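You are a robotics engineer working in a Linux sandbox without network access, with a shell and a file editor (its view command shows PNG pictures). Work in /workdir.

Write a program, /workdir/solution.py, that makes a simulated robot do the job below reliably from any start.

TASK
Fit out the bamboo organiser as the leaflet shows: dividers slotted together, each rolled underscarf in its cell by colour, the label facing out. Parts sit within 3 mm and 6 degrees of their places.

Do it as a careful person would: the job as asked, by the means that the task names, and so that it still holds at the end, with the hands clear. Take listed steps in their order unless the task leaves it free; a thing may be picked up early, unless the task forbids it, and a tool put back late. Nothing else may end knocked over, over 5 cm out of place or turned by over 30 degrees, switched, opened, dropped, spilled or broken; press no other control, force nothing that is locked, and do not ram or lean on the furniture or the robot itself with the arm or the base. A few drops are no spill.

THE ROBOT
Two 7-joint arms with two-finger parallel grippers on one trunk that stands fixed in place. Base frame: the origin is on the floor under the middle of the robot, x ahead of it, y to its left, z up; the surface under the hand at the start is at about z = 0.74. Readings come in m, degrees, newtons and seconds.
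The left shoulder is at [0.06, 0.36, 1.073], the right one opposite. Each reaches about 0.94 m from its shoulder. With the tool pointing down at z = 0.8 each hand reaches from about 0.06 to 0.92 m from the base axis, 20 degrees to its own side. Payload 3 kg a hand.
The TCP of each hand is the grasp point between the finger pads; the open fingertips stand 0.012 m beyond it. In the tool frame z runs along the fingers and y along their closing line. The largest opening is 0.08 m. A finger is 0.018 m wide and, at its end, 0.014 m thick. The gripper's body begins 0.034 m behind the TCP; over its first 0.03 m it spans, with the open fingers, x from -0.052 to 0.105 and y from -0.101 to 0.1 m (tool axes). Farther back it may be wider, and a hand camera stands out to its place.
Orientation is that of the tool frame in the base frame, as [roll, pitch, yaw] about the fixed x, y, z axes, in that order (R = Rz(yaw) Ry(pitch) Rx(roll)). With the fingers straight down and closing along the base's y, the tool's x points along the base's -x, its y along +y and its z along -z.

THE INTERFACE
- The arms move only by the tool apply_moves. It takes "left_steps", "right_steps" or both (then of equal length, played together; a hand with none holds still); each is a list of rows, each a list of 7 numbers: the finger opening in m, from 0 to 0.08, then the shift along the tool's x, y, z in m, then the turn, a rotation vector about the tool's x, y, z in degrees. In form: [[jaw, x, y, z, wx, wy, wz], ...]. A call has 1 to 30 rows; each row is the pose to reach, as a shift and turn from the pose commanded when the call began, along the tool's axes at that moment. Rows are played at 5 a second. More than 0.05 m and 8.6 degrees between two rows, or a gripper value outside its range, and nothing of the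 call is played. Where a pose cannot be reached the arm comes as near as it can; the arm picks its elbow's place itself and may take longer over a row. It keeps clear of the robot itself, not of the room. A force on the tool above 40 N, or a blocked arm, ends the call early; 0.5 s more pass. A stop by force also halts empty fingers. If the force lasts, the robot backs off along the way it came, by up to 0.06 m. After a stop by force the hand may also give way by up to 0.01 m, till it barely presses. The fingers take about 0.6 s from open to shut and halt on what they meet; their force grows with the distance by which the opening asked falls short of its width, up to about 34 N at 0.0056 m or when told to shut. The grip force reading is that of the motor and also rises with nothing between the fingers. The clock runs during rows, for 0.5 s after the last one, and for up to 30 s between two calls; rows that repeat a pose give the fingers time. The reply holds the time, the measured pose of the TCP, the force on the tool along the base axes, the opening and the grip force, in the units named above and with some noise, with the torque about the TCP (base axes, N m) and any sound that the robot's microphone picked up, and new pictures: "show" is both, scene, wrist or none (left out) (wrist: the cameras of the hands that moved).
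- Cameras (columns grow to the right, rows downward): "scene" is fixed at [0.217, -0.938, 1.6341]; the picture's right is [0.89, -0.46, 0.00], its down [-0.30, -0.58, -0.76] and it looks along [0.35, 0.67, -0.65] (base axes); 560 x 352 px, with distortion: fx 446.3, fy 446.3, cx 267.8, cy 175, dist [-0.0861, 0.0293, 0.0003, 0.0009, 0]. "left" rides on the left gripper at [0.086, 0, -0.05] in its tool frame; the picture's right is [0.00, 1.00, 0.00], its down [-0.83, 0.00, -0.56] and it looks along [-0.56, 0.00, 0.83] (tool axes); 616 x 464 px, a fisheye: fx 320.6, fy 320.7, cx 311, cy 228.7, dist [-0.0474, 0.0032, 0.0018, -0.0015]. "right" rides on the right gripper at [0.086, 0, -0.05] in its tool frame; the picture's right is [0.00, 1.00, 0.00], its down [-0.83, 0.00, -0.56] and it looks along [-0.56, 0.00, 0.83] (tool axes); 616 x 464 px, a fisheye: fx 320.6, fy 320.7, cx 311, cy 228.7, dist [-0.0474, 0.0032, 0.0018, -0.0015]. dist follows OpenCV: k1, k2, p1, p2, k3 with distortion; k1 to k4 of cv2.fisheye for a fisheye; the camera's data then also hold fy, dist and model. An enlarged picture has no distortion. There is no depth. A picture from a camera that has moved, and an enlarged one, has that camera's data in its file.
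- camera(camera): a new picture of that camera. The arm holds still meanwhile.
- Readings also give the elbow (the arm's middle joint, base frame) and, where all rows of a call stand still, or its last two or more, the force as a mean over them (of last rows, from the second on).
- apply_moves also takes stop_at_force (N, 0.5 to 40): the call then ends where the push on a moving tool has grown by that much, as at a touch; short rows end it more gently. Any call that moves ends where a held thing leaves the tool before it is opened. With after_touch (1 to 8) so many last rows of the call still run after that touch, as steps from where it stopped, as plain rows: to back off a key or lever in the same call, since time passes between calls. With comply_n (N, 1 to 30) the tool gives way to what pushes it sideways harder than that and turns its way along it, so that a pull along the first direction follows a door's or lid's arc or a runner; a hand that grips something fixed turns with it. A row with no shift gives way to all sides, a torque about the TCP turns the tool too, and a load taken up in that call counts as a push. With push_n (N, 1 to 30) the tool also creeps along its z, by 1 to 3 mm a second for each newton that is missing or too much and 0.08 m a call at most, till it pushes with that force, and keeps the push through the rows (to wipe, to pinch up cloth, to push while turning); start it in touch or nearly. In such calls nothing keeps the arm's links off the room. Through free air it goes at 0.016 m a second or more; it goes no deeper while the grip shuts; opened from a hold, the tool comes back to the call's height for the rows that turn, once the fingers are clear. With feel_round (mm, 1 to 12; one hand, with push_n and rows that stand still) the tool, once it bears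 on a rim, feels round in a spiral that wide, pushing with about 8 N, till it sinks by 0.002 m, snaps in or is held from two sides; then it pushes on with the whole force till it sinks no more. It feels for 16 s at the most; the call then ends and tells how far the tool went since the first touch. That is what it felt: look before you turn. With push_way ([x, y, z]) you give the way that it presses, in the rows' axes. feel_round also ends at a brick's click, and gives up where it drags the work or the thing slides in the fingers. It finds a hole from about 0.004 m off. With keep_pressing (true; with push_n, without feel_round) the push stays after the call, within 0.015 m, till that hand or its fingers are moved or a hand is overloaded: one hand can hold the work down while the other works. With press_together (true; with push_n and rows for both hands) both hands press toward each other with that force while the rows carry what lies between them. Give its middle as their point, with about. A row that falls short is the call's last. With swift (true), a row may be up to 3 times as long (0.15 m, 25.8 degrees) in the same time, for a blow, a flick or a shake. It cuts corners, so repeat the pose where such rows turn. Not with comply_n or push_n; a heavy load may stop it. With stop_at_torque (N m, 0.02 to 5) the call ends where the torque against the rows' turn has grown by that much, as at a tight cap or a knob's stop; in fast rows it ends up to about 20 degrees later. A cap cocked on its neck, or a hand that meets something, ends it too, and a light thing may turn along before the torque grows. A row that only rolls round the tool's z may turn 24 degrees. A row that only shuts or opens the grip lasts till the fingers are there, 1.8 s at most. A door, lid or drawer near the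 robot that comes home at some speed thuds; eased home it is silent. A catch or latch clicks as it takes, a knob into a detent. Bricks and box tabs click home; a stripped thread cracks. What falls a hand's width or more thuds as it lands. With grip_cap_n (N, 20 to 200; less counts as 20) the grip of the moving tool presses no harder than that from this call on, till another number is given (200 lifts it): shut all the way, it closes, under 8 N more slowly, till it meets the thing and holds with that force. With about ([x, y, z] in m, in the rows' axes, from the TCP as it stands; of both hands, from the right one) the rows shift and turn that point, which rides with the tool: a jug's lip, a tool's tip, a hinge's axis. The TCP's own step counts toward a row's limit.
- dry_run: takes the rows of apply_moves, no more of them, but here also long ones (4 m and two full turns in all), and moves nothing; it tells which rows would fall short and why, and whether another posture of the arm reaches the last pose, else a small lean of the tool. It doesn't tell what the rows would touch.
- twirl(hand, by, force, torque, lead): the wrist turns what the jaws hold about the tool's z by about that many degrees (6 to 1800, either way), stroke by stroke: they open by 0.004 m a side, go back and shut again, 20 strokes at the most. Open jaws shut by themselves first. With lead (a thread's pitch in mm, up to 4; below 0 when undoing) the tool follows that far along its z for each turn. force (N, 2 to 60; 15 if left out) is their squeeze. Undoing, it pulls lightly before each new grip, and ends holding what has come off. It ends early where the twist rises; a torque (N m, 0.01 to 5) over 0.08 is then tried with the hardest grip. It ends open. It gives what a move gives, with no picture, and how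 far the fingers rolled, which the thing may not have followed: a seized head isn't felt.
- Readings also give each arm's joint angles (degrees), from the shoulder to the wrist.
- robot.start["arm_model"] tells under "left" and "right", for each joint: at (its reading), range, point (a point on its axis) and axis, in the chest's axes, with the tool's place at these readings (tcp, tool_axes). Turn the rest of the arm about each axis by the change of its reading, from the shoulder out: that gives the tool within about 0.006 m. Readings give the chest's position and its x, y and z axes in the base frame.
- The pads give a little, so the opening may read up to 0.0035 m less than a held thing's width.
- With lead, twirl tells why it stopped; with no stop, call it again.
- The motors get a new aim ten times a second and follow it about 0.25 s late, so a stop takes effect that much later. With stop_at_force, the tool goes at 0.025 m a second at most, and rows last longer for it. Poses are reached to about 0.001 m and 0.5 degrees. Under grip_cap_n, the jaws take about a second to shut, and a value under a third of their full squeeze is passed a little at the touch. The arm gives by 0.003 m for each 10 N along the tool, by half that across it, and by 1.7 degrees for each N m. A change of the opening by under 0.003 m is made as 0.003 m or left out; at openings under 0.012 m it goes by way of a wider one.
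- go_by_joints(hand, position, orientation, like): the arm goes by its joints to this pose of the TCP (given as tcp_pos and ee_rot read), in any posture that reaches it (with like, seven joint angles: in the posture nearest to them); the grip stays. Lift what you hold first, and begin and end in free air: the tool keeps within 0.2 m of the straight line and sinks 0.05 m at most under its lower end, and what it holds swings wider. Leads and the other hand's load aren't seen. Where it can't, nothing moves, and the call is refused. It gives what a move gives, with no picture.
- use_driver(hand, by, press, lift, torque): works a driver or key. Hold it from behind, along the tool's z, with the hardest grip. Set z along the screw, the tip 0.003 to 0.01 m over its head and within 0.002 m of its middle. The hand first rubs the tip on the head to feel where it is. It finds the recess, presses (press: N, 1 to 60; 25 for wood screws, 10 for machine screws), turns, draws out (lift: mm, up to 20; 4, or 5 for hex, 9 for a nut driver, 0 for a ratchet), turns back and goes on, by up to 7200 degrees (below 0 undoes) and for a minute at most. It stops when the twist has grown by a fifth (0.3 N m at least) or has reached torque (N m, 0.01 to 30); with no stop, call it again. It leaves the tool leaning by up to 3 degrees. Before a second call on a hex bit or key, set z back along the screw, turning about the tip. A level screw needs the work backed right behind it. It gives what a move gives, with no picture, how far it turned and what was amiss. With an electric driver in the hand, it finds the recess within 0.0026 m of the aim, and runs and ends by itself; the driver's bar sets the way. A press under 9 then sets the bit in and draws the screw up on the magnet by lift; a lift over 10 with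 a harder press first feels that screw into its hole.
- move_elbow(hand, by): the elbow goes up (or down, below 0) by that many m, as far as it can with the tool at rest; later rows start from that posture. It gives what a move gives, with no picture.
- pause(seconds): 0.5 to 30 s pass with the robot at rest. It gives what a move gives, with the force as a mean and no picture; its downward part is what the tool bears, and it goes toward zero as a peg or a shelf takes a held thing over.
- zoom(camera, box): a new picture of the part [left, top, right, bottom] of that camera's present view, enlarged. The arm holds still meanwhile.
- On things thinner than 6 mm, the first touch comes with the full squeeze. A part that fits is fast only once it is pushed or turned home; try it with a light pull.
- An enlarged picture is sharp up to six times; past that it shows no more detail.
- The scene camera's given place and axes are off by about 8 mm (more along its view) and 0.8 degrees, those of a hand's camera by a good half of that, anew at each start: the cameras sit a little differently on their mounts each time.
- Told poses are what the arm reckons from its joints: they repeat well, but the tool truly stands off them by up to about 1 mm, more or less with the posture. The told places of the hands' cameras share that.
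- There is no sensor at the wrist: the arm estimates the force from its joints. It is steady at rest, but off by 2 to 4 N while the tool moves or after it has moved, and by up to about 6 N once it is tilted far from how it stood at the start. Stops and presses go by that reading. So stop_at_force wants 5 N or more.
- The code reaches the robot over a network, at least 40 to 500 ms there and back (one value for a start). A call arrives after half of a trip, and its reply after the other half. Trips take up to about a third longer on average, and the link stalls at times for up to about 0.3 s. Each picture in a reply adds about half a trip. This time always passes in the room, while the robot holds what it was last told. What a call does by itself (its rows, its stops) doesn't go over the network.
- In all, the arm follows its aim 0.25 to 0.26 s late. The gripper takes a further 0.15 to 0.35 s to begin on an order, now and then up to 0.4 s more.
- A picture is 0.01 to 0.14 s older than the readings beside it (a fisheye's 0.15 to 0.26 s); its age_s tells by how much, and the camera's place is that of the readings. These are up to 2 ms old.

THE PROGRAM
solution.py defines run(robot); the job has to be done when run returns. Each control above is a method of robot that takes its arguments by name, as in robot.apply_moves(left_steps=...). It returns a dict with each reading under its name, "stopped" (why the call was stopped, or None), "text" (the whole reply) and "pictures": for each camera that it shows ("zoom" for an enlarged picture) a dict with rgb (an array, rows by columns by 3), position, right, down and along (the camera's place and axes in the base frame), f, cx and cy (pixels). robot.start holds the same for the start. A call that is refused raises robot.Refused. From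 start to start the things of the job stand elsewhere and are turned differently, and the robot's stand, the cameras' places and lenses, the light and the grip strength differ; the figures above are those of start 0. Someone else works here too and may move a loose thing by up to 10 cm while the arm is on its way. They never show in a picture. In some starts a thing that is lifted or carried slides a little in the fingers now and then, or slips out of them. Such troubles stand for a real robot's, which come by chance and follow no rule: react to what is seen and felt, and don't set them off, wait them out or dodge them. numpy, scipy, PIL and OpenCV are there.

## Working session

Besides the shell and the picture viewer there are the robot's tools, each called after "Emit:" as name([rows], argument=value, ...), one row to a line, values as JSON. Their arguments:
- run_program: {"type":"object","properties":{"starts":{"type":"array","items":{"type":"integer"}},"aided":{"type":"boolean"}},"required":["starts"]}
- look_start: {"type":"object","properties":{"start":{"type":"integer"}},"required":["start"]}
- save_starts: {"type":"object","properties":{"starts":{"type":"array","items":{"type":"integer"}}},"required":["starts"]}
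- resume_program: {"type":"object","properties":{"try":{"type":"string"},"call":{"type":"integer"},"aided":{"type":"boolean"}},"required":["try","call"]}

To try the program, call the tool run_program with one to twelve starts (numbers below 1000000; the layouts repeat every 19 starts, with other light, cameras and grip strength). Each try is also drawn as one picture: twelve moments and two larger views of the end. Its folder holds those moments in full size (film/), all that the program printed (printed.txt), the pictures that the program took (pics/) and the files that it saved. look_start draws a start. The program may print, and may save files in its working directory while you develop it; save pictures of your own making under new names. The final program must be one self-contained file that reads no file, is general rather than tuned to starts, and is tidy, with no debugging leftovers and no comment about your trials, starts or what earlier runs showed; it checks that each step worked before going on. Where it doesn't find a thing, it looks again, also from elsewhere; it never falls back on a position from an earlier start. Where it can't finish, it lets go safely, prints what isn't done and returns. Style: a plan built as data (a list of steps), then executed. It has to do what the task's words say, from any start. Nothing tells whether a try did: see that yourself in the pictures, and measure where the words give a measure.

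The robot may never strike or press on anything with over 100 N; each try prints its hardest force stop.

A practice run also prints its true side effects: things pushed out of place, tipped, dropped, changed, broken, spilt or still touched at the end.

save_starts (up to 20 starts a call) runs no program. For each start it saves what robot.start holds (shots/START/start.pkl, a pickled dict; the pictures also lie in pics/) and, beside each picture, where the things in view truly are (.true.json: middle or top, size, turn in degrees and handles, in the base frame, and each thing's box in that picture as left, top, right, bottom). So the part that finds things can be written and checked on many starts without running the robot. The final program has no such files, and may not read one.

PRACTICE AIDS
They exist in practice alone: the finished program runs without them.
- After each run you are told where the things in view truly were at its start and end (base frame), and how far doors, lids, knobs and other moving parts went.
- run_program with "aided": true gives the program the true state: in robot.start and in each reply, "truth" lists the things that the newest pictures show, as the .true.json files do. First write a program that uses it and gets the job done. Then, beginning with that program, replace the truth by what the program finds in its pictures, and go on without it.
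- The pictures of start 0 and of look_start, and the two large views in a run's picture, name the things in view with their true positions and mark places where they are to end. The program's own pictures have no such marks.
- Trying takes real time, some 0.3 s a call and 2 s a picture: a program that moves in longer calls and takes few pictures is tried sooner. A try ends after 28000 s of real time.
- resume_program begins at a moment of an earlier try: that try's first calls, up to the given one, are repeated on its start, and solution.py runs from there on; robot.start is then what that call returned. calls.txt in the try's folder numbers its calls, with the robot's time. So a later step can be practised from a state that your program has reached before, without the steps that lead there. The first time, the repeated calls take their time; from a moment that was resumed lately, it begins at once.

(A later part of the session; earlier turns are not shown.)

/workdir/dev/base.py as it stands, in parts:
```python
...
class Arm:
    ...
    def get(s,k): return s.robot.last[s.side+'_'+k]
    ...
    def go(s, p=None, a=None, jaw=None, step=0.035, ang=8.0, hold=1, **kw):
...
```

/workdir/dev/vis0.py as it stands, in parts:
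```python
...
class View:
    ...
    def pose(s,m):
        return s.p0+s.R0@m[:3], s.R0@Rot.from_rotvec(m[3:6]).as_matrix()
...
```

```bash
cd /workdir && cat > dev/ana1.py <<'E'
import pickle,numpy as np,sys
np.set_printoptions(precision=4,suppress=True,linewidth=200)
for s in (20,25,33,34,37):
    L=pickle.load(open(f'runs/007_start{s}/log.pkl','rb'))
    for i,(n,kw,r) in enumerate(L):
        if r.get('stopped') and 'left the tool' in r['stopped']:
            side='left' if 'left_steps' in kw else 'right'
            print('=====',s,i,side)
            for j in (i-2,i-1,i,i+1):
                n,kw,r=L[j]
                rows=kw.get(side+'_steps')
                print(j,r['clock'],len(rows or []),np.array(rows[-1]) if rows else None,r[side+'_tcp_pos'],r[side+'_width'],r[side+'_gripper_force'],r['stopped'],[ (k,r[k]) for k in r if 'sound' in k or 'row' in k])
            print(L[i][2]['text'][:600])
            a={ (t['name'],tuple(t['centre']),t['yaw'],t['tilt']) for t in L[i-1][2]['truth']}
            for j in (i,i+1):
                b={ (t['name'],tuple(t['centre']),t['yaw'],t['tilt']) for t in L[j][2]['truth']}
                print(a-b,'->',b-a); a=b
E
python3 dev/ana1.py
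```

```text
===== 20 15 left
13 23.0 3 [ 0.02   -0.0002  0.0002  0.062  -0.4005 -0.2993  0.201 ] [0.604, 0.3182, 0.778] 0.0195 0.1 None []
14 24.2 1 [ 0.  0.  0.  0. -0. -0. -0.] [0.6043, 0.3179, 0.7781] 0.0037 33.0 None []
15 25.5 3 [ 0.     -0.0002  0.0008 -0.0669  0.4986  0.4017 -0.3983] [0.6037, 0.3182, 0.8452] 0.0 26.2 stopped in row 3 (left hand): the held thing left the tool; the commanded pose is now the measured one [('stopped in row 3 (left hand)', 'the held thing left the tool; the commanded pose is now the measured one')]
16 28.0 9 [ 0.      0.1714 -0.2463 -0.0007  0.1933 -0.063  36.1   ] [0.5685, 0.0197, 0.8454] 0.0 25.4 None []
clock: 25.5
left_tcp_pos: [0.6037, 0.3182, 0.8452]
left_ee_rot: [179.8, 0.0, -151.9]
left_force: [0.8, 0.9, -0.7]
left_ft_torque: [0.04, 0.14, -0.13]
left_width: 0.0
left_gripper_force: 26.2
left_joint angles: [6.5, 20.8, -2.0, 128.2, 1.1, 31.1, 31.8]
left_elbow: [0.248, 0.3409, 1.3389]
right_tcp_pos: [0.3998, -0.3493, 1.0495]
right_ee_rot: [-180.0, 0.0, -180.0]
right_force: [-0.6, -0.2, 1.0]
right_ft_torque: [0.01, -0.23, 0.02]
right_width: 0.08
right_gripper_force: 0.0
right_joint angles: [2.7, -36.6, -0.9, 156.4, -0.6, 60.2, 2.2]
right_elbow: [-0.062, -0.3668, 1.3762]
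left joints allow a tu
{('short divider', (0.621, 0.284, 0.765), 28.0, 0), ('long divider', (0.604, 0.317, 0.765), 28.0, 0)} -> {('long divider', (0.611, 0.303, 0.759), 28.0, 90), ('short divider', (0.622, 0.283, 0.765), 28.0, 2)}
set() -> set()
===== 25 63 right
61 95.8 1 [ 0.  0.  0.  0.  0.  0. -0.] [0.808, -0.1969, 0.8021] 0.045 23.1 None []
62 97.1 3 [ 0.     -0.0003 -0.0004 -0.0969 -0.1999  0.1002  0.0998] [0.8078, -0.1976, 0.8991] 0.045 23.3 None []
63 98.3 10 [  0.       0.2641  -0.0222  -0.0014   0.0135   0.153  -79.8999] [0.7682, -0.1414, 0.8994] 0.0 15.7 stopped in row 3 (right hand): the held thing left the tool; the commanded pose is now the measured one [('stopped in row 3 (right hand)', 'the held thing left the tool; the commanded pose is now the measured one')]
64 100.6 8 [  0.       0.1889   0.0535   0.034    0.1692   0.3371 -59.2993] [0.6562, 0.0196, 0.865] 0.0 17.6 None []
clock: 98.3
left_tcp_pos: [0.3896, 0.3179, 1.0424]
left_ee_rot: [-179.7, 0.1, -178.7]
left_force: [-0.6, 0.3, 1.9]
left_ft_torque: [-0.01, -0.16, 0.11]
left_width: 0.0156
left_gripper_force: 0.0
left_joint angles: [19.1, -38.6, -11.7, 158.3, -8.1, 59.8, 15.2]
left_elbow: [-0.0609, 0.4201, 1.37]
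right_tcp_pos: [0.7682, -0.1414, 0.8994]
right_ee_rot: [179.7, 0.2, 140.7]
right_force: [1.5, 0.4, -2.1]
right_ft_torque: [-0.01, 0.2, -0.09]
right_width: 0.0
right_gripper_force: 15.7
right_joint angles: [23.7, 45.5, -9.1, 76.6, 7.7, 58.2, 52.6]
right_elbow: [0.3241, -0.2581, 1.2361]
right joints allow
{('rolled underscarf', (0.776, -0.124, 0.774), 24.0, 0), ('rolled underscarf', (0.808, -0.197, 0.871), -1.0, 1), ('medium arm', (0.743, -0.415, 0.754), 0.0, 0)} -> {('rolled underscarf', (0.776, -0.123, 0.774), 24.0, 0), ('rolled underscarf', (0.81, -0.153, 0.774), -36.0, 0), ('organiser leaflet', (0.969, 0.045, 0.873), -90.0, 0)}
set() -> set()
===== 33 6 left
4 7.2 3 [ 0.02   -0.0018  0.0003  0.0609  0.1024 -0.6996 -0.4006] [0.5867, 0.4332, 0.779] 0.0203 0.1 None []
5 8.2 1 [ 0.  0.  0.  0.  0. -0. -0.] [0.5867, 0.4333, 0.7791] 0.0034 41.4 None []
6 9.6 3 [ 0.      0.0015  0.0004 -0.0659  0.2002  0.1998  0.1003] [0.5846, 0.4333, 0.8446] 0.0 30.1 stopped in row 3 (left hand): the held thing left the tool; the commanded pose is now the measured one [('stopped in row 3 (left hand)', 'the held thing left the tool; the commanded pose is now the measured one')]
7 13.1 15 [  0.      -0.0138  -0.3445   0.0008  -0.0295   0.2637 114.0997] [0.6878, 0.1042, 0.8448] 0.0 29.5 None []
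clock: 9.6
left_tcp_pos: [0.5846, 0.4333, 0.8446]
left_ee_rot: [-179.8, 0.1, -164.9]
left_force: [-0.5, -1.3, 0.2]
left_ft_torque: [0.07, -0.01, 0.07]
left_width: 0.0
left_gripper_force: 30.1
left_joint angles: [-4.0, 19.0, -3.8, 131.6, 2.8, 29.4, 5.1]
left_elbow: [0.24, 0.3778, 1.345]
right_tcp_pos: [0.3996, -0.3497, 1.0495]
right_ee_rot: [-180.0, 0.0, -180.0]
right_force: [0.6, -1.2, 0.1]
right_ft_torque: [0.23, -0.05, 0.09]
right_width: 0.0801
right_gripper_force: 0.1
right_joint angles: [3.5, -36.7, -1.7, 156.5, -1.2, 60.2, 2.7]
right_elbow: [-0.062, -0.3701, 1.3761]
left joints allow a tu
{('long divider', (0.585, 0.433, 0.765), 15.0, 0), ('long divider', (0.595, 0.396, 0.765), 15.0, 0)} -> {('long divider', (0.594, 0.396, 0.765), 15.0, 0), ('long divider', (0.578, 0.46, 0.753), 14.0, 118)}
{('divider rack', (0.604, 0.359, 0.748), -75.0, 0), ('long divider', (0.578, 0.46, 0.753), 14.0, 118)} -> {('organiser leaflet', (0.896, 0.165, 0.873), -88.0, 0), ('long divider', (0.578, 0.46, 0.752), 15.0, 121)}
===== 34 80 right
78 145.2 3 [ 0.06    0.0015  0.0002  0.0707 -0.      0.      0.2   ] [0.622, -0.0767, 0.8025] 0.0605 0.0 None []
79 147.1 1 [ 0.  0.  0.  0.  0.  0. -0.] [0.6219, -0.0767, 0.8028] 0.0449 41.5 None []
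80 148.5 3 [ 0.     -0.0007  0.0003 -0.0962  0.     -0.      0.1   ] [0.6217, -0.0767, 0.8973] 0.0 19.6 stopped in row 3 (right hand): the held thing left the tool; the commanded pose is now the measured one [('stopped in row 3 (right hand)', 'the held thing left the tool; the commanded pose is now the measured one')]
81 150.3 5 [ 0.     -0.1305  0.0921 -0.0026 -0.0829  0.1154 18.5999] [0.6083, 0.0824, 0.8999] 0.0 31.8 None []
clock: 148.5
left_tcp_pos: [0.3801, 0.3286, 1.051]
left_ee_rot: [179.8, 0.1, 179.8]
left_force: [-0.5, 0.5, -1.1]
left_ft_torque: [0.15, 0.02, -0.05]
left_width: 0.0165
left_gripper_force: 0.0
left_joint angles: [-8.8, -42.0, 13.9, 158.7, 10.2, 62.7, -3.3]
left_elbow: [-0.0872, 0.3173, 1.362]
right_tcp_pos: [0.6217, -0.0767, 0.8973]
right_ee_rot: [-179.9, 0.1, -120.4]
right_force: [-0.3, 1.0, 0.3]
right_ft_torque: [-0.23, 0.04, -0.07]
right_width: 0.0
right_gripper_force: 19.6
right_joint angles: [9.1, 27.4, 18.9, 109.3, -12.1, 45.0, -25.0]
right_elbow: [0.268, -0.3, 1.318]
right joints allow 
{('rolled underscarf', (0.623, -0.077, 0.774), -55.0, 0)} -> {('rolled underscarf', (0.623, -0.076, 0.774), -44.0, 0)}
{('short arm', (0.574, -0.415, 0.754), 0.0, 0)} -> {('divider rack', (0.639, 0.334, 0.748), -52.0, 0)}
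===== 37 45 right
43 67.9 1 [ 0.  0.  0.  0. -0.  0. -0.] [0.3273, -0.1028, 0.8019] 0.0444 45.0 None []
44 69.3 3 [ 0.      0.0008  0.0009 -0.0971  0.1    -0.2    -0.0002] [0.3268, -0.1013, 0.8993] 0.0444 44.7 None []
45 70.4 12 [  0.      -0.2704   0.3009   0.0007  -0.1257   0.2822 -47.9999] [0.3927, -0.0587, 0.8998] 0.0089 0.0 stopped in row 3 (right hand): the held thing left the tool; the commanded pose is now the measured one [('stopped in row 3 (right hand)', 'the held thing left the tool; the commanded pose is now the measured one')]
46 73.2 11 [  0.      -0.2542   0.2039   0.0362  -0.2309   0.3511 -38.6002] [0.666, 0.1191, 0.8647] 0.0 30.9 None []
clock: 70.4
left_tcp_pos: [0.3804, 0.3298, 1.0503]
left_ee_rot: [180.0, -0.2, -179.9]
left_force: [-1.1, 0.4, -0.5]
left_ft_torque: [0.01, -0.34, -0.13]
left_width: 0.0163
left_gripper_force: 0.1
left_joint angles: [8.9, -40.5, -3.4, 158.8, -2.5, 62.0, 7.6]
left_elbow: [-0.08, 0.3871, 1.367]
right_tcp_pos: [0.3927, -0.0587, 0.8998]
right_ee_rot: [-179.9, 0.4, 174.4]
right_force: [-0.7, -0.9, 0.4]
right_ft_torque: [0.02, 0.05, 0.0]
right_width: 0.0089
right_gripper_force: 0.0
right_joint angles: [6.7, 0.9, 35.4, 147.2, -1.5, 31.9, 49.0]
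right_elbow: [0.1261, -0.3041, 1.3881]
right joints allow 
{('rolled underscarf', (0.327, -0.101, 0.871), 171.0, 1)} -> {('rolled underscarf', (0.343, -0.101, 0.774), 174.0, 0)}
{('short arm', (0.524, -0.415, 0.754), 0.0, 0)} -> {('divider rack', (0.666, 0.334, 0.748), -106.0, 0)}
```

View /workdir/runs/007_start20/film.png

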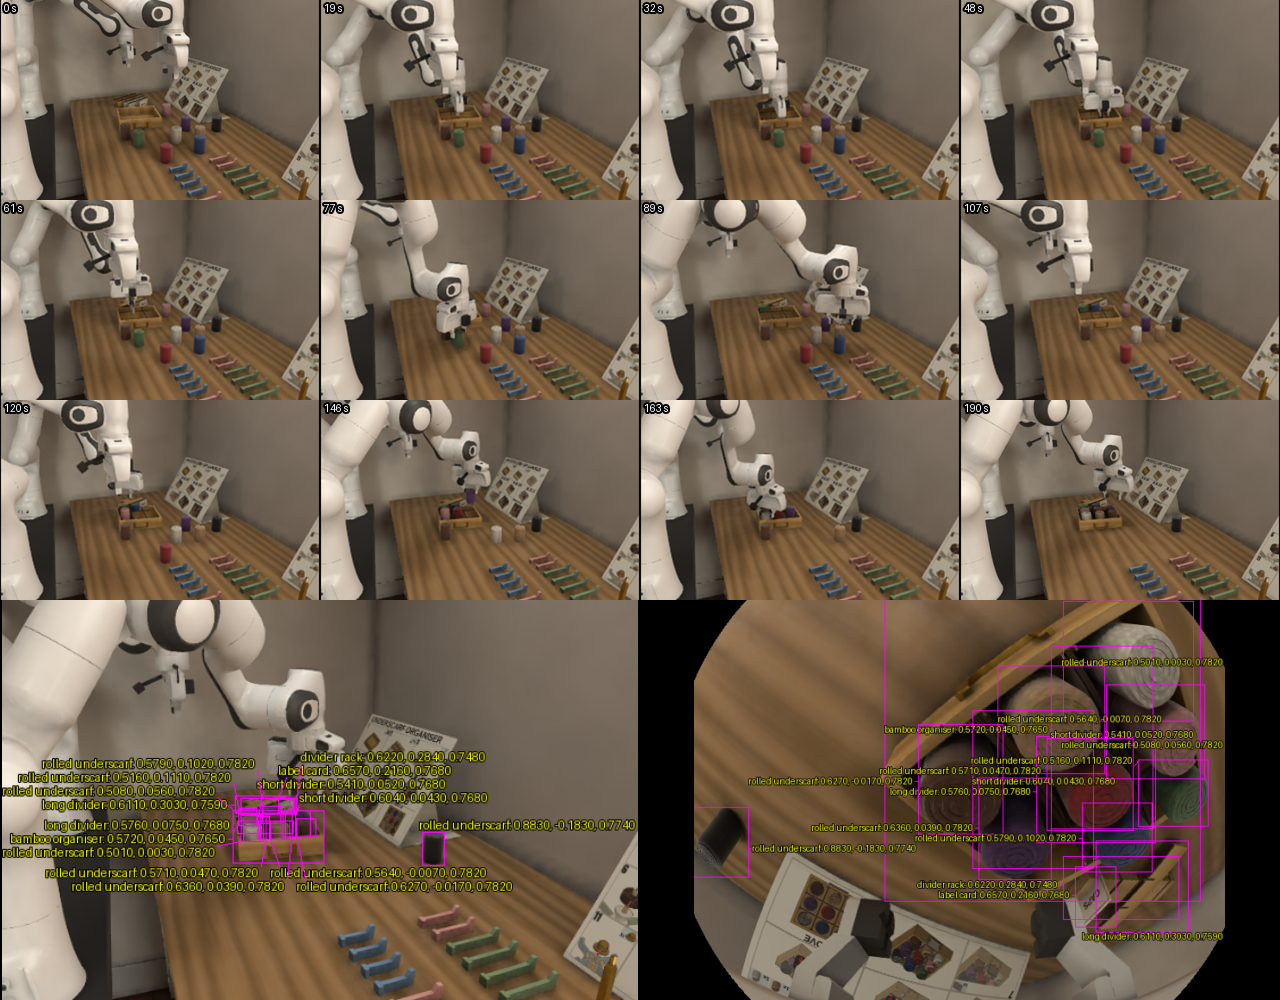

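```bash
cd /workdir && python3 -c "
import pickle,numpy as np
s=pickle.load(open('shots/0/start.pkl','rb'))
m=s['arm_model']
print(m.keys())
for k in m:
    print(k, m[k] if not isinstance(m[k],dict) else '')
    if isinstance(m[k],dict):
        for kk,v in m[k].items():
            if isinstance(v,list) and isinstance(v[0],dict):
                for j in v: print('  ',j)
            else: print('  ',kk,v)
print([k for k in s])
for i in range(19):
    s=pickle.load(open(f'shots/{i}/start.pkl','rb'))
    print(i,s['left_tcp_pos'],s['right_tcp_pos'],s['chest position'],s['chest axes'][0],s['arm_model']['left']['joints'][1]['point'] if 'joints' in s['arm_model']['left'] else '')
"; python3 dev/mont.py /tmp/m.png 3 0 460 shots/{1,4,7}/pics/000_left.png shots/{1,4,7}/pics/000_right.png; cat dev/mont.py
```

```text
dict_keys(['left', 'right'])
left 
   at [10.5, -14.67, 7.48, 146.45, 2.52, 48.11, 16.06]
   range [[-164.0, 164.0], [-99.0, 99.0], [-164.0, 164.0], [6.0, 174.0], [-164.0, 164.0], [-33.0, 179.0], [-209.0, 119.0]]
   point [[0.06, 0.36, 0.0], [0.06, 0.36, 0.0], [-0.0187, 0.3746, 0.3057], [0.0572, 0.3496, 0.3264], [0.3838, 0.2519, 0.1315], [0.3838, 0.2519, 0.1315], [0.4684, 0.2275, 0.0245]]
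   axis [[0.0, 0.0, -1.0], [0.1823, 0.9833, 0.0], [0.249, -0.0462, -0.9674], [0.3045, 0.9519, 0.033], [-0.7156, 0.2058, 0.6674], [0.2766, 0.961, 0.0002], [-0.0004, -0.0001, 1.0]]
   slides [False, False, False, False, False, False, False]
   tcp [0.4685, 0.2275, -0.0755]
   tool_axes [[-1.0, 0.0, -0.0004], [0.0, 1.0, 0.0001], [0.0004, 0.0001, -1.0]]
right 
   at [10.25, -5.61, 5.28, 132.43, 0.6, 53.01, 15.09]
   range [[-164.0, 164.0], [-99.0, 99.0], [-164.0, 164.0], [6.0, 174.0], [-164.0, 164.0], [-33.0, 179.0], [-209.0, 119.0]]
   point [[0.06, -0.36, 0.0], [0.06, -0.36, 0.0], [0.0296, -0.3655, 0.3145], [0.1087, -0.3435, 0.3225], [0.4529, -0.2495, 0.1583], [0.4529, -0.2495, 0.1583], [0.5381, -0.2266, 0.0515]]
   axis [[0.0, 0.0, 1.0], [-0.1779, 0.9841, 0.0], [-0.0961, -0.0174, 0.9952], [-0.2673, 0.9636, -0.009], [0.7726, 0.2087, -0.5996], [-0.2612, 0.9653, -0.0006], [0.0027, 0.0001, -1.0]]
   slides [False, False, False, False, False, False, False]
   tcp [0.5384, -0.2265, -0.0485]
   tool_axes [[-1.0, -0.0009, -0.0027], [-0.0009, 1.0, 0.0001], [0.0027, 0.0001, -1.0]]
['stopped', 'text', 'clock', 'left_tcp_pos', 'left_ee_rot', 'left_force', 'left_ft_torque', 'left_width', 'left_gripper_force', 'left_joint angles', 'left_elbow', 'right_tcp_pos', 'right_ee_rot', 'right_force', 'right_ft_torque', 'right_width', 'right_gripper_force', 'right_joint angles', 'right_elbow', 'chest position', 'chest axes', 'pictures', 'arm_model']
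0 [0.4684, 0.2276, 0.9974] [0.5387, -0.2263, 1.0245] [0.0, 0.0001, 1.0731] [1.0, 0.0004, 0.0] 
1 [0.5513, 0.2314, 1.0967] [0.5279, -0.2236, 1.0058] [0.0, -0.0001, 1.073] [1.0, 0.0004, 0.0] 
2 [0.5417, 0.2338, 1.0299] [0.5161, -0.1285, 1.0448] [-0.0001, 0.0, 1.0729] [1.0, 0.0004, 0.0] 
3 [0.4924, 0.1568, 1.0643] [0.5603, -0.243, 1.0232] [0.0001, -0.0002, 1.073] [1.0, 0.0004, 0.0] 
4 [0.6217, 0.3088, 1.086] [0.5676, -0.2188, 1.0333] [-0.0, -0.0001, 1.073] [1.0, 0.0004, 0.0] 
5 [0.4891, 0.2273, 1.0193] [0.4667, -0.2415, 1.0657] [0.0, -0.0, 1.0728] [1.0, 0.0, 0.0] 
6 [0.5453, 0.1631, 1.0741] [0.5595, -0.2839, 1.0096] [-0.0, 0.0, 1.0727] [1.0, 0.0004, 0.0] 
7 [0.5816, 0.2643, 1.0044] [0.524, -0.1227, 1.0624] [0.0001, -0.0001, 1.0729] [1.0, 0.0004, 0.0] 
8 [0.5459, 0.2878, 1.0678] [0.5662, -0.1911, 1.0212] [0.0, -0.0001, 1.0732] [1.0, 0.0004, 0.0] 
9 [0.5284, 0.1731, 1.0399] [0.6156, -0.2448, 1.0314] [0.0002, 0.0001, 1.0729] [1.0, 0.0004, 0.0] 
10 [0.609, 0.3287, 1.0603] [0.5167, -0.2151, 1.0758] [0.0002, -0.0001, 1.0731] [1.0, 0.0004, 0.0] 
11 [0.5183, 0.2399, 0.9977] [0.5564, -0.2389, 1.0486] [-0.0001, -0.0001, 1.0729] [1.0, 0.0004, 0.0] 
12 [0.5894, 0.2639, 1.0461] [0.6188, -0.3041, 1.0866] [-0.0, 0.0, 1.0728] [1.0, 0.0004, 0.0] 
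13 [0.4832, 0.2323, 1.0305] [0.5132, -0.2314, 1.0464] [-0.0002, -0.0001, 1.0729] [1.0, 0.0004, 0.0] 
14 [0.5182, 0.2127, 1.0704] [0.6458, -0.2382, 1.0006] [0.0001, -0.0, 1.073] [1.0, 0.0004, 0.0] 
15 [0.5485, 0.1725, 1.0459] [0.6641, -0.2187, 1.0826] [0.0, 0.0, 1.0731] [1.0, 0.0004, 0.0] 
16 [0.5228, 0.3644, 1.048] [0.6651, -0.137, 1.0394] [-0.0001, 0.0001, 1.0729] [1.0, 0.0, 0.0] 
17 [0.5591, 0.2734, 1.019] [0.5641, -0.2725, 1.0817] [0.0001, -0.0, 1.0732] [1.0, 0.0004, 0.0] 
18 [0.5991, 0.2989, 1.0571] [0.5292, -0.1936, 1.0295] [-0.0001, -0.0, 1.0731] [1.0, 0.0004, 0.0] 
import sys
from PIL import Image, ImageDraw
def mont(files,out,cols=3,rot=0,size=None,label=True):
    ims=[Image.open(f).convert('RGB').rotate(rot) for f in files]
    if size: ims=[i.resize((size,int(i.height*size/i.width)),Image.LANCZOS) for i in ims]
    w=max(i.width for i in ims);h=max(i.height for i in ims)
    M=Image.new('RGB',(w*cols,h*((len(ims)+cols-1)//cols)))
    for k,i in enumerate(ims):
        if label: ImageDraw.Draw(i).text((3,3),'/'.join(files[k].split('/')[-3::2]),fill=(255,255,0))
        M.paste(i,((k%cols)*w,(k//cols)*h))
    M.save(out)
if __name__=='__main__':
    mont(sys.argv[5:],sys.argv[1],int(sys.argv[2]),int(sys.argv[3]),int(sys.argv[4]))
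```

View /tmp/m.png

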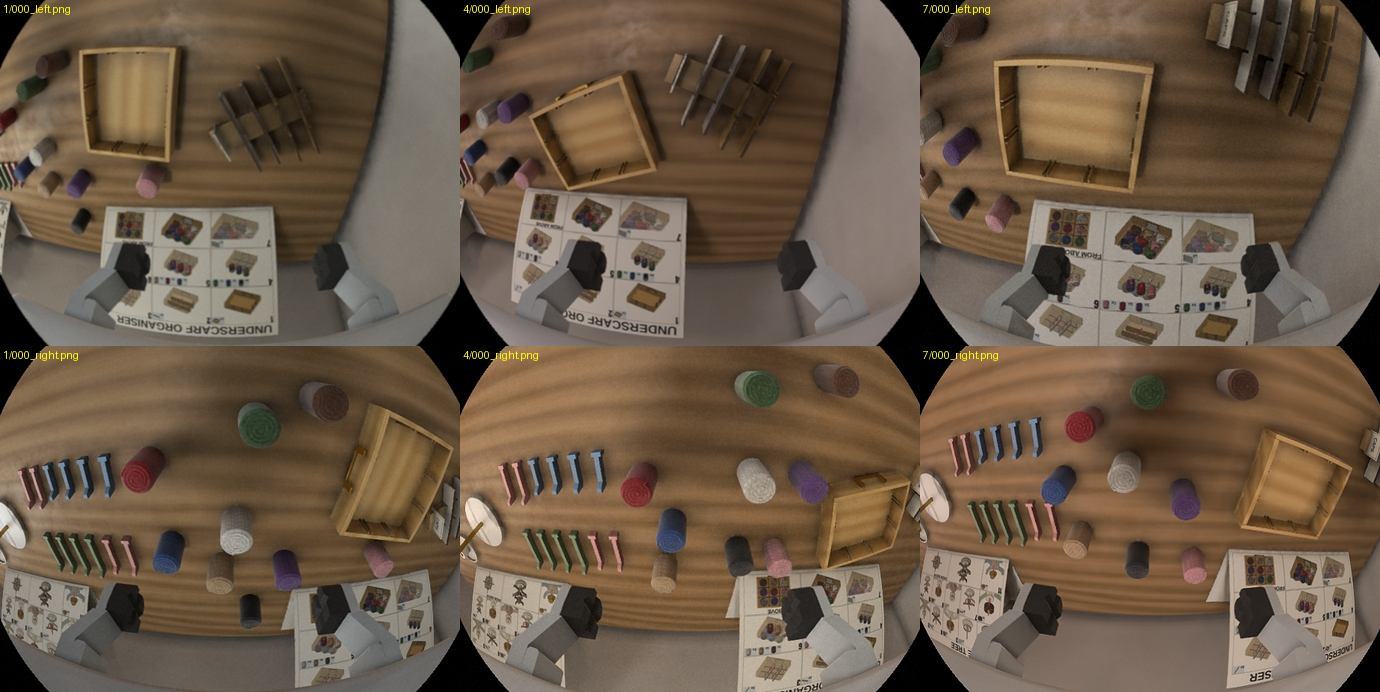

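```bash
cd /workdir && cat > dev/kin.py <<'E'
class Chain:
    def __init__(s, start, side):
        m=start['arm_model'][side]; A=np.array(start['chest axes']).T; o=np.array(start['chest position'])
        s.at=np.array(m['at']); s.range=np.array(m['range'])
        s.point=np.array(m['point'])@A.T+o; s.axis=np.array(m['axis'])@A.T; s.axis/=np.linalg.norm(s.axis,axis=1)[:,None]
        s.tcp=A@m['tcp']+o; s.R=A@np.array(m['tool_axes']).T
        s.sign=np.sign(s.axis[0,2])
    def fk(s,q):
        n=len(q); R=np.tile(np.eye(3),(n,1,1)); t=np.zeros((n,3)); P=[];A=[]
        for k in range(7):
            P.append(R@s.point[k]+t); A.append(R@s.axis[k])
            E=Rot.from_rotvec(np.radians(q[:,k]-s.at[k])[:,None]*s.axis[k]).as_matrix()
            R=R@E; t=P[-1]-R@s.point[k]
        return R@s.tcp+t,R@s.R,np.stack(P,1),np.stack(A,1)
    def ik(s,poses):
        poses=np.atleast_2d(poses); p=poses[:,:3]; R=tool(poses[:,3],poses[:,4],poses[:,5])
        d=p-s.point[0]; az=np.degrees(np.arctan2(d[:,1],d[:,0]))
        q=np.tile([0,25.,0,115,0,40,0],(len(p),1)); q[:,0]=s.sign*az; q[:,6]=-s.sign*(poses[:,3]-az)
        free=[0,1,3,4,5,6]
        for _ in range(30):
            t,Q,P,A=s.fk(q)
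            e=np.c_[p-t,0.3*Rot.from_matrix(R@Q.transpose(0,2,1)).as_rotvec()]
            J=np.concatenate([np.cross(A,t[:,None]-P),0.3*A],2)[:,free]
            dq=np.linalg.solve(J@J.transpose(0,2,1)+1e-4*np.eye(6),J@e[...,None])[...,0]
            q[:,free]+=np.degrees(dq/np.maximum(1,abs(dq).max(1)/0.3)[:,None])
        return q,np.linalg.norm(e,axis=1)
def tool(yaw,pitch=0.,roll=0.):
    return Rot.from_euler('ZYX',np.stack(np.broadcast_arrays(yaw,-np.asarray(pitch),roll),-1),degrees=True).as_matrix()*[-1,1,-1]
E
cat > dev/exp7.py <<'E'
def main(robot):
    L, R = Arm(robot, 'left'), Arm(robot, 'right')
    C={A:Chain(robot.start,A.side) for A in (L,R)}
    def gj(A,pose):
        q,e=C[A].ik(np.array(pose,float)); t0=robot.last['clock']
        try:
            r=robot.go_by_joints(hand=A.side,position=list(pose[:3]),orientation=Rot.from_matrix(tool(*pose[3:])).as_euler('xyz',degrees=True).tolist(),like=q[0].tolist())
        except robot.Refused as x:
            print('REFUSED',pose,q[0].round(0),x); return
        A.yaw=pose[3]
        print('gj',pose,'dt %.1f'%(r['clock']-t0),((A.p-pose[:3])*1000).round(1),(A.a-pose[3:]).round(1),q[0].round(0),np.array(A.get('joint angles')).round(0),A.get('elbow'),r['stopped'])
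    def me(A,by):
        p=A.p;t0=robot.last['clock']
        try: r=robot.move_elbow(hand=A.side,by=by)
        except robot.Refused as x: print('REF',x); return
        print('me dt %.1f'%(r['clock']-t0),((A.p-p)*1000).round(1),A.get('joint angles'),A.get('elbow'),r['stopped'],r['text'][-200:].replace('\n','|'))
    gj(R,[0.38,-0.36,1.05,0,0,0])
    gj(L,[0.62,0.1,1.0,0,0,0])
    gj(L,[0.62,0.1,1.0,-90,0,0])
    gj(L,[0.62,0.1,1.0,-190,0,0])
    gj(L,[0.62,0.1,1.0,70,0,0])
    gj(L,[0.62,0.15,1.0,0,0,0])
    L.go([0.62,0.15,1.0],[-60,0]); me(L,0.05)
    L.go([0.62,0.15,1.0],[-120,0]); me(L,0.05)
    L.go([0.62,0.15,1.0],[-180,0]); me(L,0.05)
    L.go([0.62,0.15,1.0],[0,0]); me(L,0.05)
    gj(L,[0.38,0.33,1.05,0,0,0])
    gj(R,[0.80,-0.15,0.95,180,-25,0])
    R.go([0.88,-0.15,0.93],[180,-25])
    R.go([0.60,-0.05,0.93],[180,-25])
    R.go([0.60,-0.05,0.93],[0,0]); me(R,0.05)
    # handover posture
    gj(R,[0.55,-0.10,1.0,0,0,45])
    gj(L,[0.615,0.10,1.0,0,0,-45])
    R.go([0.55,0.0,1.0],[0,0,45],jaw=0.04)
    L.go([0.615,0.0+0.04,1.04],[0,0,-45],jaw=0.02)
    L.go([0.615,0.0+0.01,1.01],[0,0,-45],jaw=0.02,show='both',step=0.01)
    print(robot.last['text'])
E
cat dev/base.py dev/kin.py dev/exp7.py > solution.py
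```

```text
(no output)
```

Emit:
run_program(starts=[0], aided=true)

```text
start 0: the program ran to its end; ended at 66 s after 27 calls; force stops 0; side effects: none; picture: runs/008_start0/film.png
truly, at the start (base frame, m): bamboo organiser middle [0.65, 0.07, 0.765], turned 163.0 degrees; long divider middle [0.574, 0.408, 0.765], turned -3.0 degrees; short divider middle [0.57, 0.332, 0.765], turned -3.0 degrees; long divider middle [0.572, 0.37, 0.765], turned -3.0 degrees; short divider middle [0.568, 0.294, 0.765], turned -3.0 degrees; label card middle [0.566, 0.256, 0.768], turned -3.0 degrees; rolled underscarf middle [0.617, -0.222, 0.774], turned 69.0 degrees; rolled underscarf middle [0.884, -0.284, 0.774], turned -144.0 degrees; rolled underscarf middle [0.457, -0.083, 0.774], turned -155.0 degrees; rolled underscarf middle [0.754, -0.133, 0.774], turned -22.0 degrees; rolled underscarf middle [0.39, -0.292, 0.774], turned 158.0 degrees; rolled underscarf middle [0.663, -0.108, 0.774], turned -28.0 degrees; rolled underscarf middle [0.427, -0.163, 0.774], turned -180.0 degrees; rolled underscarf middle [0.577, -0.298, 0.774], turned 164.0 degrees; rolled underscarf middle [0.574, -0.147, 0.774], turned 79.0 degrees; divider rack middle [0.57, 0.332, 0.748], turned -93.0 degrees
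truly, at the end (base frame, m): bamboo organiser middle [0.65, 0.07, 0.765], turned 163.0 degrees; long divider middle [0.574, 0.408, 0.765], turned -3.0 degrees; short divider middle [0.57, 0.332, 0.765], turned -3.0 degrees; long divider middle [0.572, 0.37, 0.765], turned -3.0 degrees; short divider middle [0.568, 0.294, 0.765], turned -3.0 degrees; label card middle [0.566, 0.256, 0.768], turned -3.0 degrees; rolled underscarf middle [0.617, -0.222, 0.774], turned 69.0 degrees; rolled underscarf middle [0.884, -0.284, 0.774], turned -144.0 degrees; rolled underscarf middle [0.457, -0.083, 0.774], turned -155.0 degrees; rolled underscarf middle [0.754, -0.133, 0.774], turned -22.0 degrees; rolled underscarf middle [0.39, -0.292, 0.774], turned 158.0 degrees; rolled underscarf middle [0.663, -0.108, 0.774], turned -28.0 degrees; rolled underscarf middle [0.427, -0.163, 0.774], turned -180.0 degrees; rolled underscarf middle [0.577, -0.298, 0.774], turned 164.0 degrees; rolled underscarf middle [0.574, -0.147, 0.774], turned 79.0 degrees; organiser leaflet middle [0.919, 0.045, 0.873], turned -90.0 degrees
.    0.   92.  -14.   28. -153.] [0.3039, -0.2899, 1.2789] None
18 r 46.0 [ 0.8791 -0.1498  0.9291] [-0.9  0.2 -0.9] [ 0.   0.1 -0.1] [13.6, 54.1, 2.3, 64.1, -12.8, 38.3, -157.1] [0.3551, -0.285, 1.192] F [0.8, 0.1, 0.5] w 0.08 0.0 []
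19 r 48.7 [ 0.6006 -0.0494  0.9294] [ 0.6  0.6 -0.6] [-0.1 -0.3  0. ] [37.8, 17.6, -8.6, 124.7, -32.5, 18.4, -120.6] [0.2042, -0.264, 1.3499] F [0.8, -0.6, 0.7] w 0.08 0.0 []
21 r 55.1 [ 0.5996 -0.0497  0.9302] [-0.4  0.3  0.2] [ 0.   0.3 -0.1] [55.3, 24.5, -27.3, 110.1, 14.4, 48.5, 20.6] [0.2041, -0.2191, 1.3301] F [0.1, -0.3, -2.6] w 0.08 0.1 []
me dt 1.4 [ 0.2 -0.3  0. ] [35.2, 22.1, -5.6, 110.4, 2.5, 47.4, 28.3] [0.224, -0.2541, 1.335] None ight_elbow: [0.224, -0.2541, 1.335]|right hand out of reach, approached as far as the arm can: row 1|chest position: [0.0, -0.0, 1.0731]|chest axes: [[1.0, 0.0, 0.0], [0.0, 1.0, 0.0], [0.0, 0.0, 1.0]]
gj [0.55, -0.1, 1.0, 0, 0, 45] dt 2.3 [ 0.2  0.3 -0.4] [ 0.  -0.  -0.2] [ 19.   4.   0. 131.  63.  49. -26.] [ 20.   4.  -1. 131.  62.  49. -26.] [0.157, -0.3259, 1.383] None
gj [0.615, 0.1, 1.0, 0, 0, -45] dt 2.4 [-0.3  0.2 -0.3] [0.1 0.1 0.2] [ 16.  13.   0. 118.  59.  52. -24.] [ 15.  13.   2. 118.  59.  51. -24.] [0.2051, 0.3189, 1.3629] None
25 r 62.9 [0.5496 0.0001 1.0009] [-0.4  0.1  0.9] [ 0.1 -0.   0.2] [25.1, 9.5, 5.0, 123.8, 65.5, 41.6, -19.8] [0.1779, -0.2969, 1.3709] F [-1.2, -2.7, -1.0] w 0.0402 0.1 []
26 l 64.3 [0.6155 0.0394 1.0403] [ 0.5 -0.6  0.3] [ 0.1 -0.2 -0.2] [18.3, 12.6, 4.0, 113.8, 57.2, 50.4, -14.9] [0.2, 0.308, 1.3631] F [0.7, -0.7, -1.2] w 0.0195 0.1 []
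27 l 66.2 [0.6149 0.0099 1.0097] [-0.1 -0.1 -0.3] [ 0.  -0.1  0.1] [20.1, 16.8, 5.7, 112.5, 58.9, 46.1, -15.8] [0.2169, 0.2939, 1.3519] F [-0.8, -0.2, -0.3] w 0.0195 0.0 []
clock: 66.2
left_tcp_pos: [0.6149, 0.0099, 1.0097]
left_ee_rot: [-135.1, -0.1, -180.0]
left_force: [-0.8, -0.2, -0.3]
left_ft_torque: [0.2, 0.07, 0.27]
left_width: 0.0195
left_gripper_force: 0.0
left_joint angles: [20.1, 16.8, 5.7, 112.5, 58.9, 46.1, -15.8]
left_elbow: [0.2169, 0.2939, 1.3519]
right_tcp_pos: [0.5498, -0.0007, 1.0009]
right_ee_rot: [134.8, 0.0, 180.0]
right_force: [-1.6, -1.1, -1.8]
right_ft_torque: [0.41, -0.02, -0.22]
right_width: 0.0402
right_gripper_force: 0.0
right_joint angles: [25.1, 9.5, 5.0, 123.9, 65.5, 41.6, -19.8]
right_elbow: [0.1769, -0.297, 1.3708]
left joints allow a turn about the tool's z of: [190.0, -130.0]
chest position: [0.0, 0.0001, 1.0731]
chest axes: [[1.0, 0.0, 0.0], [0.0, 1.0, 0.0], [0.0, 0.0, 1.0]]
```

```bash
cd /workdir && head -18 runs/008_start0/printed.txt | cut -c1-260
```

```text
gj [0.38, -0.36, 1.05, 0, 0, 0] dt 1.8 [-0.1 -0.2  0.3] [0.  0.1 0.1] [ -0. -41.   0. 159.   0.  62.  -0.] [  0. -41.  -0. 159.  -0.  62.   0.] [-0.086, -0.362, 1.365] None
gj [0.62, 0.1, 1.0, 0, 0, 0] dt 2.0 [ 0.6 -0.2  0.2] [ 0.  -0.1 -0.2] [ 25.  16.   0. 108.   0.  56.  25.] [ 23.  16.   2. 108.  -0.  56.  25.] [0.2109, 0.292, 1.3541] None
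gj [0.62, 0.1, 1.0, -90, 0, 0] dt 3.0 [ 0.1  0.3 -0.1] [-0.2 -0.  -0.1] [ 25.  16.   0. 108.   0.  56. -65.] [ 25.  16.  -0. 108.   0.  56. -66.] [0.2101, 0.2898, 1.3549] None
gj [0.62, 0.1, 1.0, -190, 0, 0] dt 3.2 [0.3 0.3 0.2] [-0.2 -0.1 -0.1] [  25.   16.    0.  108.    0.   56. -165.] [  21.   16.    4.  108.   -1.   56. -164.] [0.2119, 0.2951, 1.355] None
gj [0.62, 0.1, 1.0, 70, 0, 0] dt 6.9 [ 0.2 -0.3 -0.7] [ 0. -0.  0.] [ 25.  16.   0. 108.   0.  56.  95.] [ 28.  16.  -3. 108.   1.  56.  94.] [0.2089, 0.287, 1.3542] None
gj [0.62, 0.15, 1.0, 0, 0, 0] dt 2.6 [0.1 0.3 0.5] [-0.1  0.1 -0.2] [ 21.  13.   0. 113.   0.  54.  21.] [ 18.  13.   3. 113.  -1.  54.  21.] [0.201, 0.311, 1.3629] None
7 l 22.0 [0.6197 0.1498 0.9992] [-0.3 -0.2 -0.8] [ 0.2 -0.1 -0.1] [12.4, 12.9, 8.6, 112.8, -2.3, 54.6, -37.6] [0.2039, 0.316, 1.3629] F [0.5, 0.1, -0.8] w 0.08 0.1 []
me dt 1.0 [0.1 0.  0.2] [12.4, 12.9, 8.6, 112.8, -2.3, 54.6, -37.5] [0.2039, 0.316, 1.3629] None ight_joint angles: [0.4, -41.1, -0.5, 159.2, -0.2, 61.9, 0.1]|right_elbow: [-0.086, -0.362, 1.365]|chest position: [0.0, 0.0001, 1.0731]|chest axes: [[1.0, 0.0, 0.
9 l 25.6 [0.6201 0.1502 0.9996] [ 0.1  0.2 -0.4] [-0.1 -0.3 -0.2] [6.9, 13.1, 14.5, 112.8, -4.4, 54.7, -96.6] [0.2059, 0.3221, 1.363] F [-0.4, 0.0, -0.2] w 0.08 0.0 []
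me dt 1.0 [-0.1  0.   0.1] [6.9, 13.1, 14.5, 112.8, -4.4, 54.7, -96.5] [0.2059, 0.3221, 1.363] None ight_joint angles: [0.4, -41.1, -0.5, 159.2, -0.2, 61.9, 0.1]|right_elbow: [-0.086, -0.362, 1.365]|chest position: [0.0, 0.0001, 1.0731]|chest axes: [[1.0, 0.0,
11 l 29.1 [0.62   0.15   1.0006] [0.  0.  0.6] [ 0.  -0.  -0.1] [4.3, 13.2, 17.2, 112.8, -4.8, 54.7, -156.2] [0.207, 0.3251, 1.3628] F [-0.3, 1.5, 0.5] w 0.08 0.0 []
me dt 0.9 [ 0.  -0.1  0. ] [4.3, 13.2, 17.2, 112.8, -4.8, 54.7, -156.1] [0.207, 0.3251, 1.3628] None ight_joint angles: [0.4, -41.1, -0.5, 159.2, -0.2, 61.9, 0.1]|right_elbow: [-0.086, -0.362, 1.365]|chest position: [0.0, 0.0001, 1.0731]|chest axes: [[1.0, 0.0
14 l 36.5 [0.6198 0.1502 0.9995] [-0.2  0.2 -0.5] [ 0.1 -0.2 -0.1] [19.2, 12.7, 1.4, 112.8, -0.2, 54.6, 20.8] [0.2009, 0.309, 1.3632] F [0.1, 0.8, -0.9] w 0.08 0.1 []
me dt 1.1 [0.  0.  0.1] [19.2, 12.7, 1.4, 112.8, -0.2, 54.6, 20.7] [0.2009, 0.309, 1.3632] None ight_joint angles: [0.4, -41.1, -0.5, 159.2, -0.2, 61.9, 0.1]|right_elbow: [-0.086, -0.362, 1.365]|chest position: [0.0, 0.0001, 1.0731]|chest axes: [[1.0, 0.0, 0.0
gj [0.38, 0.33, 1.05, 0, 0, 0] dt 2.4 [-0.1  0.4  0.4] [ 0.  -0.1 -0.1] [  5. -41.   0. 159.  -0.  62.   5.] [  5. -41.  -0. 159.   0.  62.   5.] [-0.0829, 0.374, 1.366] None
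gj [0.8, -0.15, 0.95, 180, -25, 0] dt 4.4 [ 0.1 -0.3  0.4] [ 0.1  0.1 -0.1] [  16.   36.    0.   92.  -14.   28. -152.] [  16.   36.    0.   92.  -14.   28. -153.] [0.3039, -0.2899, 1.2789] None
18 r 46.0 [ 0.8791 -0.1498  0.9291] [-0.9  0.2 -0.9] [ 0.   0.1 -0.1] [13.6, 54.1, 2.3, 64.1, -12.8, 38.3, -157.1] [0.3551, -0.285, 1.192] F [0.8, 0.1, 0.5] w 0.08 0.0 []
19 r 48.7 [ 0.6006 -0.0494  0.9294] [ 0.6  0.6 -0.6] [-0.1 -0.3  0. ] [37.8, 17.6, -8.6, 124.7, -32.5, 18.4, -120.6] [0.2042, -0.264, 1.3499] F [0.8, -0.6, 0.7] w 0.08 0.0 []
```

```bash
cd /workdir && ls runs/008_start0/film runs/008_start0/pics && python3 dev/mont.py /tmp/m.png 3 0 460 runs/008_start0/pics/*_{scene,left,right}.png
```

```text
runs/008_start0/film:
00_0s.png
01_7s.png
02_17s.png
03_22s.png
04_29s.png
05_35s.png
06_35s.png
07_44s.png
08_54s.png
09_61s.png
10_66s.png
11_66s.png

runs/008_start0/pics:
000_left.json
000_left.png
000_right.json
000_right.png
000_scene.json
000_scene.png
035_left.json
035_left.png
035_scene.json
035_scene.png
```

View /tmp/m.png

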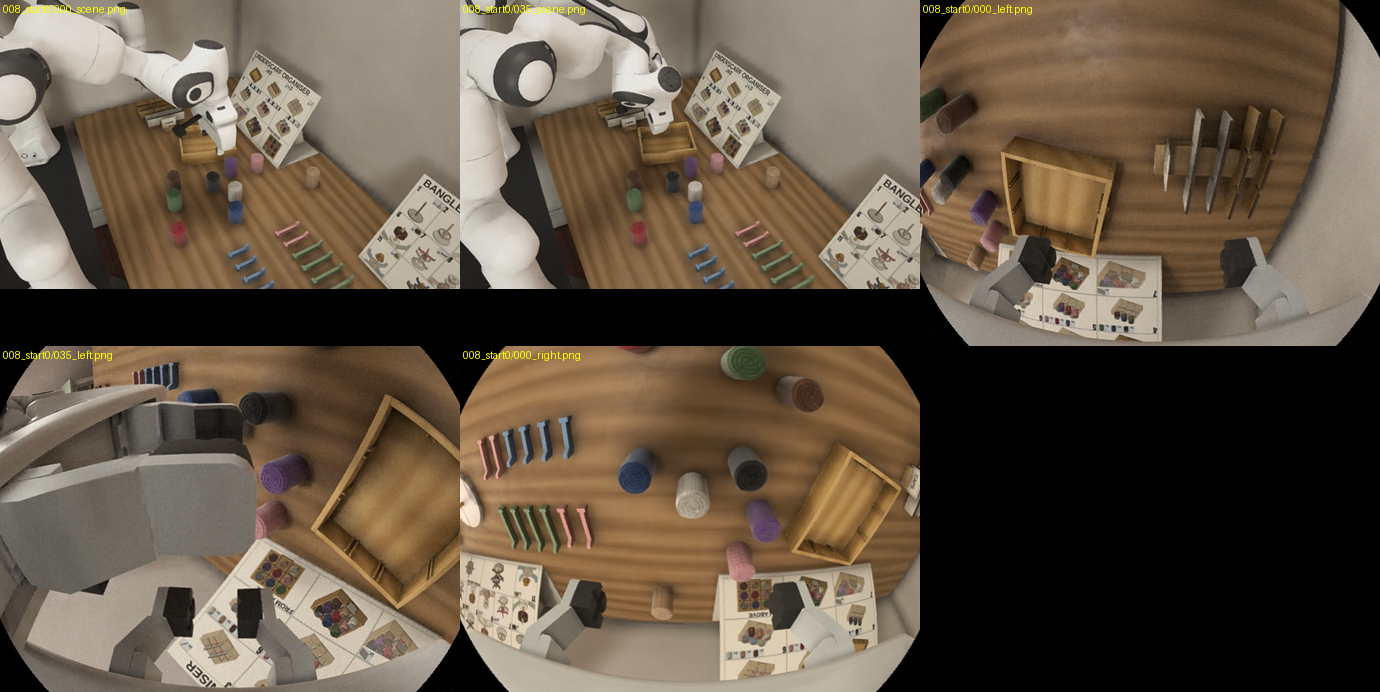

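```bash
cd /workdir && cat > dev/lay.py <<'E'
import json,glob,numpy as np
for i in range(19):
    T={}
    for c in ('scene','left','right'):
        d=json.load(open(f'shots/{i}/pics/000_{c}.true.json'))
        d=d if isinstance(d,list) else d.get('things',d)
        for t in d: T[(t['name'],tuple(t['centre']))]=t
    f=lambda n:[(int(t['centre'][0]*1000),int(t['centre'][1]*1000),int(t['yaw'])) for k,t in T.items() if n in k[0]]
    if i==0: print({k[0]:t['size'] for k,t in T.items()})
    r=np.array(f('underscarf'))
    arms=np.array(f(' arm') or [(0,-999,0)])
    print(i,'box',f('bamboo'),'rack',f('rack'),'leaf',f('leaflet'),'nroll',len(r),'far',r[r[:,0]>800,:2].tolist(),'miny',r[:,1].min(),'arm',arms[:,1].max())
E
python3 dev/lay.py
```

```text
{'bamboo organiser': [0.204, 0.182, 0.05], 'long divider': [0.187, 0.004, 0.04], 'short divider': [0.16, 0.004, 0.04], 'label card': [0.06, 0.002, 0.046], 'rolled underscarf': [0.046, 0.045, 0.068], 'divider rack': [0.184, 0.05, 0.017]}
0 box [(650, 70, 163)] rack [(570, 332, -93)] leaf [] nroll 9 far [[884, -284]] miny -298 arm -999
1 box [(572, 45, -8)] rack [] leaf [] nroll 9 far [[883, -183]] miny -340 arm -415
2 box [(710, 110, -41)] rack [(713, 388, -98)] leaf [] nroll 9 far [[846, -275], [810, -179]] miny -284 arm -999
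3 box [(665, 54, -14)] rack [] leaf [] nroll 9 far [] miny -357 arm -415
4 box [(707, 126, -76)] rack [] leaf [] nroll 9 far [[825, -272]] miny -295 arm -365
5 box [(714, 72, -24)] rack [(709, 311, -102)] leaf [] nroll 9 far [[844, -279]] miny -342 arm -999
6 box [(709, 55, 150)] rack [] leaf [] nroll 9 far [[829, -301], [808, -197]] miny -301 arm -415
7 box [(613, 150, 81)] rack [(492, 426, -98)] leaf [] nroll 9 far [] miny -276 arm -999
8 box [(713, 158, -86)] rack [] leaf [] nroll 9 far [] miny -246 arm -315
9 box [(632, 32, -101)] rack [(613, 260, -116)] leaf [] nroll 9 far [[905, -236], [816, -233]] miny -349 arm -999
10 box [(736, 75, -19)] rack [(758, 338, -64)] leaf [] nroll 9 far [[886, -321], [834, -123]] miny -321 arm -999
11 box [(554, 56, 108)] rack [(602, 329, -71)] leaf [] nroll 9 far [[855, -203]] miny -359 arm -999
12 box [(659, 74, 170)] rack [(628, 313, -76)] leaf [] nroll 9 far [[878, -209]] miny -334 arm -999
13 box [(672, 64, 82)] rack [] leaf [] nroll 9 far [] miny -334 arm -415
14 box [(658, 109, -99)] rack [] leaf [] nroll 9 far [] miny -299 arm -365
15 box [(672, 76, 172)] rack [(639, 334, -52)] leaf [] nroll 9 far [[811, -231]] miny -318 arm -999
16 box [(686, 165, 25)] rack [] leaf [] nroll 9 far [[851, -227], [855, -60], [864, 46]] miny -227 arm -315
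17 box [(700, 63, 2)] rack [(693, 283, -64)] leaf [] nroll 9 far [[829, -311], [807, -91], [867, -230]] miny -336 arm -999
18 box [(600, 64, -98)] rack [(665, 334, -106)] leaf [] nroll 9 far [[804, -311]] miny -361 arm -999
```

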